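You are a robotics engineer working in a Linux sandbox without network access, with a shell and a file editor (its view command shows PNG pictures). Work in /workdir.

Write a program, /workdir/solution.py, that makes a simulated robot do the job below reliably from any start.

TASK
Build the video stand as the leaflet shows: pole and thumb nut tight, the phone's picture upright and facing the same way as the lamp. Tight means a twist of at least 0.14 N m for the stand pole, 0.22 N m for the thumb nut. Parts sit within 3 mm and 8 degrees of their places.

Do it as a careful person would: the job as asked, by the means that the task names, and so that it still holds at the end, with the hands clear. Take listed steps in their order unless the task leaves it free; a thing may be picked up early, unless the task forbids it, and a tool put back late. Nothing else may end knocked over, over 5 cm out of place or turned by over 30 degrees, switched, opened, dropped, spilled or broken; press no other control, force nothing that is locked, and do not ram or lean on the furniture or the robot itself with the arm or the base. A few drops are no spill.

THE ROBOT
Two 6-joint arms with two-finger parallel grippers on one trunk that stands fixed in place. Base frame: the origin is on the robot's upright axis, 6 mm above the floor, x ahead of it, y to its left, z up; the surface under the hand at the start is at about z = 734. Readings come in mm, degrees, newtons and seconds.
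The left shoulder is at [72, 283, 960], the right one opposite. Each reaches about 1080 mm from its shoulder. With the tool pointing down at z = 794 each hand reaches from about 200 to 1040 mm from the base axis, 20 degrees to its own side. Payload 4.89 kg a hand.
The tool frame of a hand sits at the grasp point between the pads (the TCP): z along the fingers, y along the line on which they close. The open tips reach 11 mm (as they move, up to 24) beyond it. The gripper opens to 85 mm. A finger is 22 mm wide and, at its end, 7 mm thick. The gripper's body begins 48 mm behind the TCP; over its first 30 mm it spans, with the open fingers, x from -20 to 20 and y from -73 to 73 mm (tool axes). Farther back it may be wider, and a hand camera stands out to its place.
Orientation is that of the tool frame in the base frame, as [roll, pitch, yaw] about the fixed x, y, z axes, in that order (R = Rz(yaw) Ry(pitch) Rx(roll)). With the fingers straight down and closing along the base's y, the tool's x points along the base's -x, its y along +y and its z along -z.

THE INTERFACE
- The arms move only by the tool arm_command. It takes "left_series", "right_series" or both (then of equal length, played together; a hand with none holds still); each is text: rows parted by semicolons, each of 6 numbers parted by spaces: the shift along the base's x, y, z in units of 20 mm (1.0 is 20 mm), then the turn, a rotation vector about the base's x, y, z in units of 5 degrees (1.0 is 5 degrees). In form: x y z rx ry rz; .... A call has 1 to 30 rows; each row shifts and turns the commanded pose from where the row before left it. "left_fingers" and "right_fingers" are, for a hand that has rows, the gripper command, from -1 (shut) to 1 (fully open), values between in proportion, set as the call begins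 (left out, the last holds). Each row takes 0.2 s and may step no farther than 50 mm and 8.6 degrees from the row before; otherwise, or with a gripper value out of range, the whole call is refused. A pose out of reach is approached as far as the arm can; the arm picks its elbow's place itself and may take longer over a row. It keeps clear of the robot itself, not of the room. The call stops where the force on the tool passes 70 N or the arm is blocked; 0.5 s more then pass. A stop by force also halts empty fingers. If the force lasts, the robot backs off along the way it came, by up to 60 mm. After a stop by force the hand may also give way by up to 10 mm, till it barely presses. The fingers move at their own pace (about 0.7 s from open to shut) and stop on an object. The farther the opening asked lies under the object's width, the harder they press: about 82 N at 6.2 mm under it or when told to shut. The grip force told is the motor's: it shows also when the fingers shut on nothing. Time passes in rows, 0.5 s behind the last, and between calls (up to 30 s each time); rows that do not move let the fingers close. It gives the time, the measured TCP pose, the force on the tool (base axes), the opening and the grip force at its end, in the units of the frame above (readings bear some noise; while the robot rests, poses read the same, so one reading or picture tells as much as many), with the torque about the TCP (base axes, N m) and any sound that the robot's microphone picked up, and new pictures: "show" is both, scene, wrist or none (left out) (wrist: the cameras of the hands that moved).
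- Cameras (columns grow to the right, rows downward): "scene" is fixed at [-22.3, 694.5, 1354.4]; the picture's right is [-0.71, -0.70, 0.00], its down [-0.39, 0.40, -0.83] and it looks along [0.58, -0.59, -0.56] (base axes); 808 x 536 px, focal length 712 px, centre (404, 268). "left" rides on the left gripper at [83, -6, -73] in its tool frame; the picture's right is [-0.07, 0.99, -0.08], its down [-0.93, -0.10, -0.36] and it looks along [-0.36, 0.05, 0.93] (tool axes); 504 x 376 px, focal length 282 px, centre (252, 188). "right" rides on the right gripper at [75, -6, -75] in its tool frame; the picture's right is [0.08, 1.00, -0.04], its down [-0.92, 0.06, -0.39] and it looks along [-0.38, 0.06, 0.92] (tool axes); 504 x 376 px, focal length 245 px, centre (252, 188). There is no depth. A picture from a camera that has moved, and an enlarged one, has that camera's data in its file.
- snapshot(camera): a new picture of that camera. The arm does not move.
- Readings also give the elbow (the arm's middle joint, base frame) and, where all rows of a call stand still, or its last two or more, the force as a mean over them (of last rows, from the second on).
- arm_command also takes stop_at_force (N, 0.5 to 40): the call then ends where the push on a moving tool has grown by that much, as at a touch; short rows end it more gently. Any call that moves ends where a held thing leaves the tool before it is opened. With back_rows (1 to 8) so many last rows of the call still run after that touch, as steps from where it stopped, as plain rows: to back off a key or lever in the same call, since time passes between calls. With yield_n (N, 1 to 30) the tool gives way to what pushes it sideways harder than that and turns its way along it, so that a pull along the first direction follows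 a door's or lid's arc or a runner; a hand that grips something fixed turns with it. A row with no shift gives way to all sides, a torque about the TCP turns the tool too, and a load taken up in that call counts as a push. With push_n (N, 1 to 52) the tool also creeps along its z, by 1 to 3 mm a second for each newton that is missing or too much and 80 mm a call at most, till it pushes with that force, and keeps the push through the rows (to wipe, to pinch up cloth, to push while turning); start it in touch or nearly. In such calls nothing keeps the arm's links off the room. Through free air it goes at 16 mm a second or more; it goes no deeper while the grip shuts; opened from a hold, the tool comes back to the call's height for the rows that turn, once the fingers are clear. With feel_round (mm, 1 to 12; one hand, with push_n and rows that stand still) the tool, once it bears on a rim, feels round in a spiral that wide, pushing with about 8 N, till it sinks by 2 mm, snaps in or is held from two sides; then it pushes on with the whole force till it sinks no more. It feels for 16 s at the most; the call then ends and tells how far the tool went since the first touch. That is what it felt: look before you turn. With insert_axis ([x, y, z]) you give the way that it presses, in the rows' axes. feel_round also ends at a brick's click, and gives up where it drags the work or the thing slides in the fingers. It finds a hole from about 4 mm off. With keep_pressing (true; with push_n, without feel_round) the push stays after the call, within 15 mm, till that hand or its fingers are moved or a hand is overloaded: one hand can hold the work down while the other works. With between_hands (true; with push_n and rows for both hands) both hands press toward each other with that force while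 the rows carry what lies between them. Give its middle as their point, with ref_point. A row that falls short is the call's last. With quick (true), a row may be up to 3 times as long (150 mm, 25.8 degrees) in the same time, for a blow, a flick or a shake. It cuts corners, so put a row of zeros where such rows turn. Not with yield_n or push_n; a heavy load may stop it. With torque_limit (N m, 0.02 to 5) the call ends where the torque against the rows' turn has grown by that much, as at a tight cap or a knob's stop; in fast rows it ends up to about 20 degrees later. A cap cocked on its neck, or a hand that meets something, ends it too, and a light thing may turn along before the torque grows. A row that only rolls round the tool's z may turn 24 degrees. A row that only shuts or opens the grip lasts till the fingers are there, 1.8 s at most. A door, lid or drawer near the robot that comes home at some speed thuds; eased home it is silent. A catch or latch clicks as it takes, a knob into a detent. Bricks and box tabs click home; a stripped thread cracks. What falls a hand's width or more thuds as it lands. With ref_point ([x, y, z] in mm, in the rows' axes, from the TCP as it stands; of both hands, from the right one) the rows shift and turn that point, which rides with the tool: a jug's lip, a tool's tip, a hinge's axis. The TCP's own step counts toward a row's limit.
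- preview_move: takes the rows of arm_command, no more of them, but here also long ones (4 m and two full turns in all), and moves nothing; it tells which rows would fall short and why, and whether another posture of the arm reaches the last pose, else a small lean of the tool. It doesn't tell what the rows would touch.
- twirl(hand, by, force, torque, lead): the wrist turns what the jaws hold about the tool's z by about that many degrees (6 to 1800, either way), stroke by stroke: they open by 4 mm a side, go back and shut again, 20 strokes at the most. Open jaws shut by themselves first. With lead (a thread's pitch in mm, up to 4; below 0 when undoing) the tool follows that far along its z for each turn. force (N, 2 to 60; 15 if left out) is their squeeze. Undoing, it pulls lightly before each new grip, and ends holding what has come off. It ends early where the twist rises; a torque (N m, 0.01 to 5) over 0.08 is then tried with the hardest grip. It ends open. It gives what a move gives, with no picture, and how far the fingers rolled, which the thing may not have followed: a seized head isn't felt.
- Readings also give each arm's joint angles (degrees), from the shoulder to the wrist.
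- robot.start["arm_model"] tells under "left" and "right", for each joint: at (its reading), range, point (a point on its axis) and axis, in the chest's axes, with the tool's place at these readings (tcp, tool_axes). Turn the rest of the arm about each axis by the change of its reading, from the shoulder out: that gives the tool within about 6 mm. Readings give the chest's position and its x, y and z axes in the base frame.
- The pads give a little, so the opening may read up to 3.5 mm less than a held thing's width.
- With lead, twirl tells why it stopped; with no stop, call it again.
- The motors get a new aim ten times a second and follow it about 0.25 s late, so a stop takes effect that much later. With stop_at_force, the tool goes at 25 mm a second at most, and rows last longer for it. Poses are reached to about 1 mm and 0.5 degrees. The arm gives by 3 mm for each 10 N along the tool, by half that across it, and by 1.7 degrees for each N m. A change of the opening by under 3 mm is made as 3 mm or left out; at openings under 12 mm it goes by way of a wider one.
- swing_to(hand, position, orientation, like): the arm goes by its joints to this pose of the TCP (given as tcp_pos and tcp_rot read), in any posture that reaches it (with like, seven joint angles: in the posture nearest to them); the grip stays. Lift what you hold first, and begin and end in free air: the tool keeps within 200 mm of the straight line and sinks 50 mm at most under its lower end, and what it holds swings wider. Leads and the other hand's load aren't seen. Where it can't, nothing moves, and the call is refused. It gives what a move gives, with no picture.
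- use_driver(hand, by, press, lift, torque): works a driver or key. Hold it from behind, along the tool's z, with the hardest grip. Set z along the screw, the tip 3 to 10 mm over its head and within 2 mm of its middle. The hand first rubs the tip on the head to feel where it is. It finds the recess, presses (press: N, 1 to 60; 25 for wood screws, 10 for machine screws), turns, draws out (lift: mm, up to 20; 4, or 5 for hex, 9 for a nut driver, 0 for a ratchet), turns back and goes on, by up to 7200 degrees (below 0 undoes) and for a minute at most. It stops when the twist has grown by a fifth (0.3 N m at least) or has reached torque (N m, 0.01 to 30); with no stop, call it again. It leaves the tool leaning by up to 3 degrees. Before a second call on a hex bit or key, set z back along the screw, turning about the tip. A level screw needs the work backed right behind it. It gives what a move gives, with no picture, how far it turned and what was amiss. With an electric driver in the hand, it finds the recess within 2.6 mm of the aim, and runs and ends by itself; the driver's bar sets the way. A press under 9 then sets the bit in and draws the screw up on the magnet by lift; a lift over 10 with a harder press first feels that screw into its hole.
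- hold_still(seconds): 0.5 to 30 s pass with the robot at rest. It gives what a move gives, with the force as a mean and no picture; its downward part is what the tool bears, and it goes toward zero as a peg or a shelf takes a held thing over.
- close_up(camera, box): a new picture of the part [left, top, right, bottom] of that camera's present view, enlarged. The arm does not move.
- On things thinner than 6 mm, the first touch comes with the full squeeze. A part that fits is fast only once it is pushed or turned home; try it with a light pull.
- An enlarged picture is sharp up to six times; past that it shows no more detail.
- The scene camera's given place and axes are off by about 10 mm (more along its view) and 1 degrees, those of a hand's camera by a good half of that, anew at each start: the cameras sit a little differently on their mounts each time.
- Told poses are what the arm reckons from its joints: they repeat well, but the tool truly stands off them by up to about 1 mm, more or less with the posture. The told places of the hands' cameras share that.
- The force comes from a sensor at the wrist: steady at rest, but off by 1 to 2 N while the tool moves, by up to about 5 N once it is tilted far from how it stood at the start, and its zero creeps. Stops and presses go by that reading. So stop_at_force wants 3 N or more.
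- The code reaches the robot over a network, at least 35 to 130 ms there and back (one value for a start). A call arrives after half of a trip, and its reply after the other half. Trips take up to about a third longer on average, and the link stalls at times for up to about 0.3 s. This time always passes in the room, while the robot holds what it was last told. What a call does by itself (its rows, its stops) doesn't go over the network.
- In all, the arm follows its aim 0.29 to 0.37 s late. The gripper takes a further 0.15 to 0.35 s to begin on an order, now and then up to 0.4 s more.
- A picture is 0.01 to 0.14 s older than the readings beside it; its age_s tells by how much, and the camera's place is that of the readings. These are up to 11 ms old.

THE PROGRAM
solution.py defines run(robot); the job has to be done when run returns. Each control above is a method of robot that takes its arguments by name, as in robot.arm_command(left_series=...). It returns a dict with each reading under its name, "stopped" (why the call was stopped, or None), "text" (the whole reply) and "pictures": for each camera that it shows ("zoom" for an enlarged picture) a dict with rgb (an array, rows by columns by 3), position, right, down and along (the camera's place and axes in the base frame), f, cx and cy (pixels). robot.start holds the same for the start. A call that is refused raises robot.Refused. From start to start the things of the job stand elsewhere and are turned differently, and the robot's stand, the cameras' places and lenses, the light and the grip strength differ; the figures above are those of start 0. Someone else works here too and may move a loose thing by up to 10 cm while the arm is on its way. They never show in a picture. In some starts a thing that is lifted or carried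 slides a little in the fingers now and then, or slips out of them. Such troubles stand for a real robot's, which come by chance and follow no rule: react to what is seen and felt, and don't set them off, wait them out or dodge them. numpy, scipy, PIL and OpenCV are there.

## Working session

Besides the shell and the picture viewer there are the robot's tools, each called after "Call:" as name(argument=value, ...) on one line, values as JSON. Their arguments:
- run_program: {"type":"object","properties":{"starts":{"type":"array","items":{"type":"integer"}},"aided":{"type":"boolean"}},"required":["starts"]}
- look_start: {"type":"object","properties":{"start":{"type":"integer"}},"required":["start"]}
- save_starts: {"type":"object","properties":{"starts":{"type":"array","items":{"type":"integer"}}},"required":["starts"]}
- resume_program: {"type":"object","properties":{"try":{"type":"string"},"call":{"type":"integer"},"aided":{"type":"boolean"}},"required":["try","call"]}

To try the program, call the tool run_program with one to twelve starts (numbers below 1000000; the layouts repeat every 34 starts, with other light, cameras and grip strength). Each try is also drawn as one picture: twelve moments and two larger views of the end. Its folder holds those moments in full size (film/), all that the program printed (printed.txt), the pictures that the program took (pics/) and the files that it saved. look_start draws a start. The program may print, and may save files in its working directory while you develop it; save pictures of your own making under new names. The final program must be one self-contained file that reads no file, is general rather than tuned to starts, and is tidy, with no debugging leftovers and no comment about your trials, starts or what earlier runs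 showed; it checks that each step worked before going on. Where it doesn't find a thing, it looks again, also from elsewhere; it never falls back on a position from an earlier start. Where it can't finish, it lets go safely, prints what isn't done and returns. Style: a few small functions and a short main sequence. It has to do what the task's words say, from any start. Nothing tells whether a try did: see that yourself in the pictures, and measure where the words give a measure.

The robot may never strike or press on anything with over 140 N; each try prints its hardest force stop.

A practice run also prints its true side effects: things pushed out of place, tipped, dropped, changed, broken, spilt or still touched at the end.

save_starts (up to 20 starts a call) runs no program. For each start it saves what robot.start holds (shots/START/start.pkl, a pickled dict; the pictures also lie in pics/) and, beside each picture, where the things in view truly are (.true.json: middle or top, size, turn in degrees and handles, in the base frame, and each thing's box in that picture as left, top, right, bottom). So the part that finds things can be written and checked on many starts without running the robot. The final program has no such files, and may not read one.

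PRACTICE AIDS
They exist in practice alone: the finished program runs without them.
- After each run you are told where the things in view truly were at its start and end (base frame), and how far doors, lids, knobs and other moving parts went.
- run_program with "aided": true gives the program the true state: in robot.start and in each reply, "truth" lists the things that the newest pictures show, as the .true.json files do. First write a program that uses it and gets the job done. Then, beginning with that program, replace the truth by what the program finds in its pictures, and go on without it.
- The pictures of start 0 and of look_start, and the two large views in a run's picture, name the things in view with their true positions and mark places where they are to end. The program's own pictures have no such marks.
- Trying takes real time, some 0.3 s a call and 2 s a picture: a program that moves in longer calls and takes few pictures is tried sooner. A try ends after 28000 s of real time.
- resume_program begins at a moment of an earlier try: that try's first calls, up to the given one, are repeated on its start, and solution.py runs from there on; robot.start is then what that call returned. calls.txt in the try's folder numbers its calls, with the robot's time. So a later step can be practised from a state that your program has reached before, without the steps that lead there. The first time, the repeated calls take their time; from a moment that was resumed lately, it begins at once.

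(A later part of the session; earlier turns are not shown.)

```bash
cd /workdir && cat src/e_bench.py
```

```text
# ---------------------------------------------------------------- moving about and looking

TABLE_ABOUT = 734
DETOURS = (0, 0), (0, 50), (60, 0), (0, 110), (130, 0), (0, 190), (70, 140), (0, 280), (180, 180)     # back and up
MARGIN = 25             # the room that a hand keeps on its way, where it can
CAMERA_SLANT = 25       # between a camera's axis and its tool's


def vantages(arm, target, bearings, slants, distances):
    """Tool poses from which the camera looks at the target along a bearing, slanted from the plumb line."""
    camera = arm.mount @ arm.mount_error
    for distance, slant, bearing, side in product(distances, slants, bearings, (1, -1)):
        tool = pose(turn=Z * (bearing + 90 - 90 * side)) @ pose(turn=Y * (180 + CAMERA_SLANT - side * slant))
        yield pose(target - put(tool @ camera, distance * Z)) @ tool


class Space:
    """The free room among the table, some things and, if given, the other arm."""

    def __init__(self, bench, things, other=None):
        self.bench = bench
        bodies = [(thing.shape, thing.frame) for thing in things] + ([(other.hand, other.tool)] if other else [])
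        points = np.vstack([put(frame, shape.cloud) for shape, frame in bodies])
        self.points = points[bench.height(points) > 1]
        self.tree = KDTree(self.points)
        self.balls = other.links(other.joints) if other else np.zeros((1, 3))

    def beside(self, shape, frame):
        """The least gap between a body and anything that stands on the table."""
        near = self.points[self.tree.query_ball_point(put(frame, shape.middle), shape.radius + 30)]
        return min(shape.gap(put(inv(frame), near)).min(initial=99), shape.gap(put(inv(frame), self.balls)).min() - LINK_RADIUS)

    def under(self, shape, frame):
        return self.bench.height(put(frame, shape.corners)).min()

    def round_hand(self, arm, tool):
        return min(gap(shape, tool @ frame) for shape, frame in arm.bodies for gap in (self.beside, self.under))

    def round_links(self, arm, joints):
        """The least gap round the arm's links, which also keep to the robot's front and the board's surroundings."""
        balls = arm.links(joints)
        gaps = [self.tree.query(balls, distance_upper_bound=200)[0], self.bench.height(balls),
                cdist(balls, self.balls).min(1) - LINK_RADIUS,
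                np.maximum(norm(balls[:, :2], axis=1) - 110, balls[:, 2] - arm.chest[2, 3] - 60)]
        if self.bench.board.pose is not None:
            local = put(inv(self.bench.board.pose), balls)
            gaps += [BOARD_HALF[0] + 380 - np.abs(local[:, 0]), BOARD_HALF[1] + 350 - local[:, 1]]
        return np.min(gaps) - LINK_RADIUS


class Bench:
    """The robot and what it knows of the things before it."""

    def __init__(self, robot):
        self.robot = robot
        self.arms = [Arm(robot, "left"), Arm(robot, "right")]
        self.board, self.leaflet, self.parts = Thing("work board", BOARD), Thing("leaflet", LEAFLET), kit()

    def other(self, arm):
        return self.arms[arm is self.arms[0]]

    def things(self, *but):
        """The things whose places are known."""
        return [thing for thing in (self.board, self.leaflet, *self.parts) if thing.pose is not None and thing not in but]

    def stand(self, first):
        """All that is built so far, beginning with this part of it."""
        return [first] + [part for part in self.parts if part.fitted and part is not first]

    def height(self, points):
        """How high each point is over the board or the table."""
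        if self.board.pose is None:
            return points[..., 2] - TABLE_ABOUT - BOARD_TOP
        local = put(inv(self.board.frame), points)
        return (local[..., 2] - BOARD_TOP * (np.abs(local[..., :2]) < BOARD_HALF - 0.5).all(-1)) * self.board.size

    def ground(self, points):
        """The places on the board or the table right under the points."""
        return points - self.height(points)[..., None] * Z

    def route(self, arm, goal, other=None, margin=MARGIN, at_goal=1):
        """Poses that take the hand round whatever is in the way to the goal, if it has so much room there, or None."""
        end = arm.solve(goal)
        if end is None or arm.avoids(goal):
            return None
        space = Space(self, self.things(arm.load), other)
        ends = [(tool, space.round_hand(arm, tool)) for tool in (arm.aim, goal)]
        if ends[1][1] < at_goal or space.round_links(arm, end) < 15:
            return None

        def wanted(tool):
            return min(margin, *(room - 2 + max(0, norm((tool - at)[:3, 3]) - 80) / 5 for at, room in ends))

        def free(stations, least=-np.inf):
            return all(space.round_hand(arm, tool) >= max(least, wanted(tool))
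                       for a, b in pairwise(stations) for tool in line(a, b, 25))

        def ways_out(tool, joints):
            outs = [pose(Z * up) @ tool @ pose(-Z * back) for back, up in DETOURS]
            return [(rank, out, arm.solve(out, joints) if rank else joints) for rank, out in enumerate(outs) if free([tool, out])]
        pairs = sorted(product(ways_out(arm.aim, arm.joints), ways_out(goal, end)), key=lambda pair: pair[0][0] + pair[1][0])
        for least, ((_, rise, first), (_, sink, last)) in product((12, 2), pairs):
            if first is not None and last is not None:
                swing = np.linspace(first, last, int(np.abs(last - first).max() / 3) + 2)
                stations = [rise, *(arm.forward(joints)[0] for joints in swing[1:-1]), sink]
                if all(space.round_links(arm, joints) > 15 for joints in swing[:0:-3]) and free([rise] + stations, least):
                    return line(arm.aim, rise) + in_rows(stations) + line(sink, goal)
        return None

    def travel(self, arm, goals, margin=MARGIN, at_goal=0.6 * MARGIN):
        """Takes the hand to the first of the goals that it can get to, coming back from the others; an idle arm makes way."""
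        other = self.other(arm)
        for goal in goals:
            route_past = partial(self.route, arm, goal, margin=margin, at_goal=at_goal)
            route = route_past(other)
            if not route and not other.busy and route_past(None):
                route = first_of(self.park(other, [place]) and route_past(other) for place in other.parks)
            if route:
                start = arm.aim
                arm.follow(route)
                self.settle()
                if arm.near(goal):
                    return True
                arm.barred.append(goal)
                got = np.argmin([norm((tool - arm.tool)[:3, 3]) + 5 * norm(turn_between(tool, arm.tool)) for tool in route])
                arm.follow([tool for a, b in pairwise([arm.aim, *route[:got][::-1], start, start]) for tool in line(a, b)])
        return False

    def go(self, arm, goal):
        arrives = partial(self.travel, arm, [goal], at_goal=1)
        if not (arrives(MARGIN) or arrives(MARGIN / 3) or self.park(arm) and arrives(MARGIN)):
            self.get_clear(arm)
            if not arrives(MARGIN / 3):
                arm.barred.append(goal)
                raise Setback(f"the {arm.side} hand found no way to its goal")

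    def get_clear(self, arm):
        """Feels its way up into free air, sideways first if something is above the hand or its load."""
        space = Space(self, self.things(arm.load), self.other(arm))

        def way(shift):
            return [pose(shift) @ arm.aim, pose(shift + 100 * Z) @ arm.aim]

        def worth(shift):
            rooms = [space.round_hand(arm, tool) for a, b in pairwise([arm.aim, *way(shift)]) for tool in line(a, b, 15)]
            return min(15, *rooms) + np.clip(rooms, 0, 25).mean() / 10 - norm(shift) / 100
        shifts = [put(pose(turn=Z * bearing), X * length) for length in (50, 100, 160) for bearing in range(0, 360, 30)]
        for tool in way(max([0 * X, *shifts], key=worth)):
            if arm.move(tool, step=5, stop_at_force=6):
                break

    def set_fingers(self, arm, opening):
        """Sets the empty hand's opening, rising first where it lacks the room."""
        if abs(opening - arm.opening) > 2:
            if Space(self, self.things(), self.other(arm)).beside(hand_shape(opening), arm.tool) < 2:
                self.park(arm)
            arm.fingers(opening)

    def park(self, arm, places=None):
        route = first_of(self.route(arm, place, self.other(arm)) for place in places or arm.parks)
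        if route and not arm.near(route[-1]):
            arm.follow(route + route[-1:])
        return bool(route)

    def settle(self):
        reply = self.robot.hold_still(seconds=0.5)
        for arm in self.arms:
            arm.read(reply)

    def picture(self, arm, centre, half):
        corners = np.r_[centre - half, centre + half].clip(0, np.tile(PICTURE, 2))
        return self.robot.close_up(camera=arm.side, box=corners.tolist())["pictures"]["zoom"]

    def wide_view(self, arm, distance):
        """All that the camera sees, in four enlarged tiles."""
        tiles = [[self.picture(arm, PICTURE * (x, y) / 4, PICTURE / 4) for y in (1, 3)] for x in (1, 3)]
        image = joined(*(joined(upper["rgb"], lower["rgb"]).swapaxes(0, 1) for upper, lower in tiles)).swapaxes(0, 1)
        if arm.white is None:
            arm.white = colour_cast(image)
        return View(arm, tiles[0][0], image, distance, [(each.hand, each.tool) for each in self.arms])

    def close_view(self, arm, target, span):
        """An enlarged picture of so many mm round the target."""
        local = put(inv(arm.tool @ arm.mount @ arm.mount_error), target)
        half = np.clip(span / local[2] * arm.focal / PICTURE[1], 1 / 6, 1) * PICTURE / 2
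        picture = self.picture(arm, np.clip(local[:2] / local[2] * arm.focal + PICTURE / 2, half, PICTURE - half), half)
        return View(arm, picture, picture["rgb"], local[2], [(each.hand, each.tool) for each in self.arms])
```

```bash
cd /workdir && cat src/d_vision.py
```

```text
# ---------------------------------------------------------------- seeing

PICTURE = np.array([504, 376])
DIRECTIONS = 8


def ramp(value, low, high):
    return np.clip((value - low) / (high - low), 0, 1)


def graded(shares):
    return (shares * 200 - 100).astype(np.int8)


def colour_cast(image):
    """The colour of grey in a picture: that of its bright pixels, the yellowish ones aside."""
    pixels = image.reshape(-1, 3)[::7] + 1.0
    pixels = pixels[(pixels.sum(1) > np.median(pixels.sum(1)) * 0.8) & (pixels.max(1) < 250)]
    blueness = pixels[:, 2] / pixels.sum(1)
    grey = pixels[blueness > np.percentile(blueness, 60)]
    return np.median(grey / grey.mean(1, keepdims=True), axis=0)


def joined(first, second):
    """Two tiles one above the other, evened out in brightness along their seam."""
    gain = np.sqrt(np.median((first[-1].sum(1) + 1.0) / (second[0].sum(1) + 1.0)))
    return np.vstack([first / gain, second * gain])


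def in_sight(points, eye, bodies):
    """Whether each point is behind none of the bodies, given as (shape, frame)."""
    shown, rays = np.ones(len(points), bool), unit(points - eye)
    for shape, frame in bodies:
        middle = put(frame, shape.middle) - eye
        passing = shown & (middle @ middle - (rays @ middle) ** 2 < shape.radius ** 2)
        if passing.any():
            shown[passing] = ~shape.hides(put(inv(frame), (points - 1.5 * rays)[passing]), put(inv(frame), eye))
    return shown


class View:
    """A hand camera's picture, with the camera's place and both hands as they stood."""

    def __init__(self, arm, picture, image, distance, hands):
        self.arm, self.hands = arm, hands
        self.told, self.focal = camera_pose(picture), picture["f"]
        self.centre = np.array([picture["cx"], picture["cy"]]) - 0.5
        self.image = np.ascontiguousarray((image / arm.white).clip(0, 255).round(), np.uint8)
        self.grain = distance / self.focal      # mm for each pixel
        self.nudge = np.zeros(3)                # what is left of the camera's error in this one picture
        self.blurred = lru_cache(maxsize=2)(partial(cv2.GaussianBlur, self.image, (0, 0)))

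    @property
    def pose(self):
        return self.told @ self.arm.mount_error @ pose(self.nudge)

    @property
    def eye(self):
        return self.pose[:3, 3]

    def project(self, points):
        local = put(inv(self.pose), points)
        return local[..., :2] / np.maximum(local[..., 2:], 1) * self.focal + self.centre

    def frames(self, pixels):
        return ((pixels > 2) & (pixels < np.array(self.image.shape[1::-1]) - 3)).all(-1)

    def shows(self, points, others):
        """Whether the points are in the picture and not behind a hand or one of the other things."""
        bodies = self.hands + [(thing.shape, thing.frame) for thing in others]
        return self.frames(self.project(points)) & in_sight(points, self.eye, bodies)

    @cached_property
    def clear(self):
        """The pixels that the hands leave free."""
        rows, columns = np.mgrid[4:self.image.shape[0]:8, 4:self.image.shape[1]:8]
        rays = np.c_[(np.c_[columns.ravel(), rows.ravel()] - self.centre) / self.focal, np.ones(rows.size)]
        free = self.shows(put(self.pose, rays * self.grain * self.focal), []).reshape(rows.shape)
        return cv2.resize(cv2.erode(free.astype(np.uint8), np.ones((3, 3))), self.image.shape[1::-1]) > 0

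    @cached_property
    def colours(self):
        """For each of the parts' colours, how well each pixel has it, from -100 to 100."""
        hue, saturation, value = cv2.split(cv2.cvtColor(self.blurred(0.8) + np.float32(4), cv2.COLOR_RGB2HSV))
        value = value / np.percentile(value[::4, ::4], 85)

        def tint(middle, spread, least):
            off = np.abs((hue - middle + 180) % 360 - 180)
            return ramp(off, spread + 4, spread) * ramp(saturation, least - 0.06, least + 0.04) * ramp(value, 0.08, 0.16)
        tints = [tint(220, 20, 0.45), tint(-3, 19, 0.5), tint(44, 21, 0.4), tint(155, 40, 0.25)]
        plain = 1 - np.max(tints, axis=0)
        greys = [ramp(value, 0.68, 0.48) * plain, ramp(value, 0.35, 0.55) * plain]
        beige, violet = tint(45, 35, 0.11) * ramp(value, 0.3, 0.45) * plain, tint(290, 62, 0.2)
        return np.stack([*map(graded, (*greys, beige, violet, *tints))])

    @cached_property
    def evidence(self):
        """The colour maps and, after them, a map for each direction of how near an edge is; 0 where a hand is."""
        image = self.blurred(max(0.8, 0.5 / self.grain))
        slope_x, slope_y = (cv2.Sobel(image, cv2.CV_32F, *order, scale=0.25) for order in ((1, 0), (0, 1)))
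        scale, width = max(1, 0.6 / self.grain) / (image.mean(2) + 40), 2 * round(1.5 / self.grain) + 1
        maps = list(self.colours)
        for angle in np.arange(DIRECTIONS) * np.pi / DIRECTIONS:
            slope = cv2.addWeighted(slope_x, np.cos(angle), slope_y, np.sin(angle), 0)
            power = np.einsum("ijk,ijk->ij", slope, slope)
            aligned = power / (np.einsum("ijk,ijk->ij", slope_x, slope_x) + np.einsum("ijk,ijk->ij", slope_y, slope_y) + 1)
            strength = aligned ** 3 * power / (power + (0.2 / scale) ** 2)
            maps.append(graded(cv2.blur(cv2.dilate(strength, np.ones((width, width))), (width, width))))
        return np.stack(maps) * self.clear

    def sample(self, layers, pixels):
        columns, rows = np.moveaxis(pixels.round().astype(int), -1, 0)
        _, height, width = self.evidence.shape
        return self.evidence[layers, rows.clip(0, height - 1), columns.clip(0, width - 1)] * self.frames(pixels)

    def unexplained(self, colour, points, others):
        """Whether each point shows the colour where none of the other things would give it."""
        known = np.zeros(self.image.shape[:2], np.uint8)
        for thing in filter(self.covers, others):
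            for own, hull in zip(thing.shape.colours, thing.shape.hulls):
                if own in (colour, ANY):
                    corners = self.project(put(thing.frame, hull.points)).clip(-1e4, 1e4).round().astype(np.int32)
                    cv2.fillConvexPoly(known, cv2.convexHull(corners), 1)
        pixels = self.project(points)
        known = ndimage.map_coordinates(cv2.dilate(known, np.ones((7, 7))), pixels.T[::-1], order=0)
        return (self.sample(colour, pixels) > 0) & (known == 0)

    def agreement(self, thing, places, origin):
        """A quick score for the thing, shifted from the origin to each of the places."""
        eye, shifts = put(inv(thing.frame), self.eye), (self.project(places) - self.project(origin))[:, None]
        (edges, across, _), (skin, colours) = thing.shape.seen_edges(eye, 110), thing.shape.seen_skin(eye, 70)
        pixels = self.project(put(thing.frame, edges))
        right, down = (self.project(put(thing.frame, edges + across)) - pixels).T
        directions = ANY + np.round(np.arctan2(down, right) / np.pi * DIRECTIONS).astype(int) % DIRECTIONS
        return sum(self.sample(layers, at + shifts).sum(1) / max(1, len(layers))
                   for layers, at in [(directions, pixels), (colours, self.project(put(thing.frame, skin)))])

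    def has(self, colours, pixels):
        """How well each pixel has its colour, from 0 to 1."""
        columns, rows = np.moveaxis(pixels.round().astype(int), -1, 0)
        _, height, width = self.colours.shape
        return self.colours[colours % ANY, rows.clip(0, height - 1), columns.clip(0, width - 1)] / 200 + 0.5

    def nearest_edges(self, points, across, colours, reach):
        """For points on a model's edges: how far off the pictured edge is, and how much it counts."""
        reach = max(reach, 3 * self.grain)
        steps, stride = np.linspace(-reach, reach, 25), reach / 12 / self.grain
        pixels = self.project(points[:, None] + across[:, None] * steps[:, None]).astype(np.float32)
        profile = cv2.remap(self.blurred(max(0.7, round(0.6 * stride, 1))), pixels, None, cv2.INTER_CUBIC,
                            borderMode=cv2.BORDER_REPLICATE).astype(float)
        slope = norm(profile[:, 2:] - profile[:, :-2], axis=2) / min(1, stride)
        before, here, after = slope[:, :-2], slope[:, 1:-1], slope[:, 2:]
        contrast = (here / (profile[:, 2:-2].mean(2) + 40)) ** 2
        weights = ((here >= before) & (here > after)) * contrast / (contrast + 0.06)
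        weights *= np.exp(-(1.5 * steps[2:-2] / reach) ** 2)
        aside = unit(pixels[:, -1:] - pixels[:, :1]) * (2 + stride)
        within, beyond = (self.has(colours[:, None], pixels[:, 2:-2] + way * aside) for way in (-1, 1))
        weights *= np.where(colours[:, None] == ANY, 0.7, (0.1 + 0.9 * within) * (1 - 0.7 * beyond * (colours[:, None] != PALE)))
        best = np.arange(len(points)), weights.argmax(1)
        between = np.clip(0.5 * (before - after)[best] / ((before - 2 * here + after)[best] - 1e-6), -1, 1)
        return steps[best[1] + 2] + between * reach / 12, weights[best]

    def outline(self, thing, others, reach):
        """The thing's edge points that show here and the way across each, with what nearest_edges tells about them."""
        points, across, colours = thing.shape.seen_edges(put(inv(thing.frame), self.eye), 700)
        points, across = put(thing.frame, points), across @ thing.pose[:3, :3].T
        shown = self.shows(points, [other for other in others if other.name != thing.name])
        if not shown.any():
            return np.zeros((0, 3)), np.zeros((0, 3)), np.zeros(0), np.zeros(0)
        return (points[shown], across[shown], *self.nearest_edges(points[shown], across[shown], colours[shown], reach))

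    def covers(self, thing):
        """The share of the thing that lies within the picture."""
        return self.frames(self.project(put(thing.frame, thinned(thing.shape.cloud, 80)))).mean()


def fit(groups, views, others, reaches, calibrate=False, level=(), locked=0 * Z):
    """Moves each group of things as one until their edges lie on the pictured ones, in ever finer rounds.

    The first thing of a group counts most; if it is among the level ones, the group keeps its tilt. The first group
    doesn't turn about the locked axis. With calibrate, the cameras' mounts and the size of the very first thing are
    found as well. Gives each group's likeness.
    """
    arms = list(dict.fromkeys(view.arm for view in views))
    sizes = [6] * len(groups) + [3] * len(views) + [6] * len(arms) + [1]
    keys = [id(item) for item in (*groups, *views, *arms)] + ["size"]
    slots = dict(zip(keys, np.split(np.arange(sum(sizes)), np.cumsum(sizes))))

    def motion(points, across, pivot):
        return np.c_[across, np.radians(np.cross(points - pivot, across))]

    for reach in reaches:
        blocks, offsets, weights = [np.zeros((0, sum(sizes)))], [[]], [[]]
        for view, group in product(views, groups):
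            for thing in filter(view.covers, group):
                points, across, offset, weight = view.outline(thing, others, reach)
                block, axes = np.zeros((len(points), sum(sizes))), view.pose[:3, :3]
                block[:, slots[id(group)]] = motion(points, across, group[0].middle)
                block[:, slots[id(view)]] = -across @ axes
                if calibrate:
                    block[:, slots[id(view.arm)]] = -motion(points, across, view.eye) @ np.kron(np.eye(2), axes)
                    block[:, -1] = (thing is groups[0][0]) * (across * (points - thing.pose[:3, 3])).sum(1) / 300
                blocks.append(block)
                offsets.append(offset)
                weights.append(weight * (1 if thing is group[0] else 0.15))
        stiffness, pull = np.full(sum(sizes), 0.02), np.zeros(sum(sizes))
        for view in views:
            stiffness[slots[id(view)]], pull[slots[id(view)]] = 8, -8 * view.nudge
        for group in groups:
            stiffness[slots[id(group)][3:5]] += 1e6 * (group[0] in level)
        stiffness = np.diag(stiffness)
        stiffness[3:6, 3:6] += 1e6 * np.outer(locked, locked)
        step = robust_step(np.vstack(blocks), np.concatenate(offsets), np.concatenate(weights), stiffness, pull, reach)
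        for group in groups:
            (shift, turn), pivot = step[slots[id(group)]].reshape(2, 3), group[0].middle
            for thing in group:
                thing.pose = pose(shift) @ turned(thing.pose, turn, pivot)
        for view in views:
            view.nudge = view.nudge + step[slots[id(view)]]
        for arm in arms:
            arm.mount_error = arm.mount_error @ pose(*step[slots[id(arm)]].reshape(2, 3))
        groups[0][0].size *= 1 + step[-1] / 300
    scores = [likeness(group, views, others) for group in groups]
    for view in views:
        view.nudge = np.zeros(3)
    return scores


def robust_step(jacobian, offsets, weights, stiffness, pull, reach):
    """Damped least squares that pays less and less heed to stray offsets."""
    step = np.zeros(len(stiffness))
    for spread in (0.8, 0.5, 0.3, 0.25, 0.25):
        weighted = jacobian.T * weights / (1 + ((offsets - jacobian @ step) / (spread * reach)) ** 2) ** 2
        step = np.linalg.solve(weighted @ jacobian + stiffness, weighted @ offsets + pull)
    return step


def likeness(group, views, others):
    """How well the pictures bear out the poses of these things, by their edges and colours, from 0 to 1."""
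    edges, colours = [], []
    for thing, view in product(group, views):
        if view.covers(thing):
            edges += list(view.outline(thing, others, 1.5)[3] / thing.kind.crispness)
            points, expected = thing.shape.seen_skin(put(inv(thing.frame), view.eye), 300)
            points = put(thing.frame, points)
            shown = view.shows(points, [other for other in others if other.name != thing.name])
            colours += list(view.has(expected[shown], view.project(points[shown])))
    return np.mean(edges) * np.mean(colours) if min(len(edges), len(colours)) > 15 else 0.0


def coloured(views, grid, colour):
    """Which points of the grid have the colour from most sides."""
    points = grid.reshape(-1, 3)
    left = np.arange(len(points))
    agree, differ = np.zeros((2, len(points)), np.int8)
    for view in views:
        votes = view.sample(colour, view.project(points[left]))
        agree[left] += votes > 0
        differ[left] += votes < 0
        left = left[differ[left] <= len(views) / 3]
    return ((agree >= 2) & (agree >= 1.5 * differ + 1)).reshape(grid.shape[:3])


def blobs(colour, views, grid, chosen, others):
    """Clumps of the chosen points whose colour the known things don't account for, largest first."""
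    fresh = np.zeros(chosen.shape, np.int8)
    fresh[chosen] = sum(view.unexplained(colour, grid[chosen], others).astype(int) for view in views)
    labels, points = ndimage.label(fresh >= 2)[0][fresh >= 2], grid[fresh >= 2]
    return sorted((points[labels == label] for label in np.unique(labels)), key=len, reverse=True)


def guesses(thing, tilt, views, places):
    """The thing at rest in this tilt, turned and placed in the two ways that match the pictures best, with scores."""
    anchor, middle, ranked = thing.shape.hulls[0].points.mean(0), places.mean(0), []
    upright = tilt[0] % 180 == 0 and tilt[1] == 0
    for yaw in range(0, thing.kind.symmetry if upright else 360, 5 if thing.shape.radius > 65 else ROUND):
        attitude = pose(turn=Z * yaw) @ pose(turn=(*tilt, 0))
        height = -put(attitude, thing.shape.corners - anchor)[:, 2].min() * thing.size * Z
        guess = replace(thing, pose=pose(middle + height) @ attitude @ pose(-anchor * thing.size))
        score = sum(view.agreement(guess, places + height, middle + height) for view in views) + np.zeros(len(places))
        ranked.append((score.max(), replace(thing, pose=pose(places[score.argmax()] - middle) @ guess.pose)))
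    return best_first(ranked)[:2]
```

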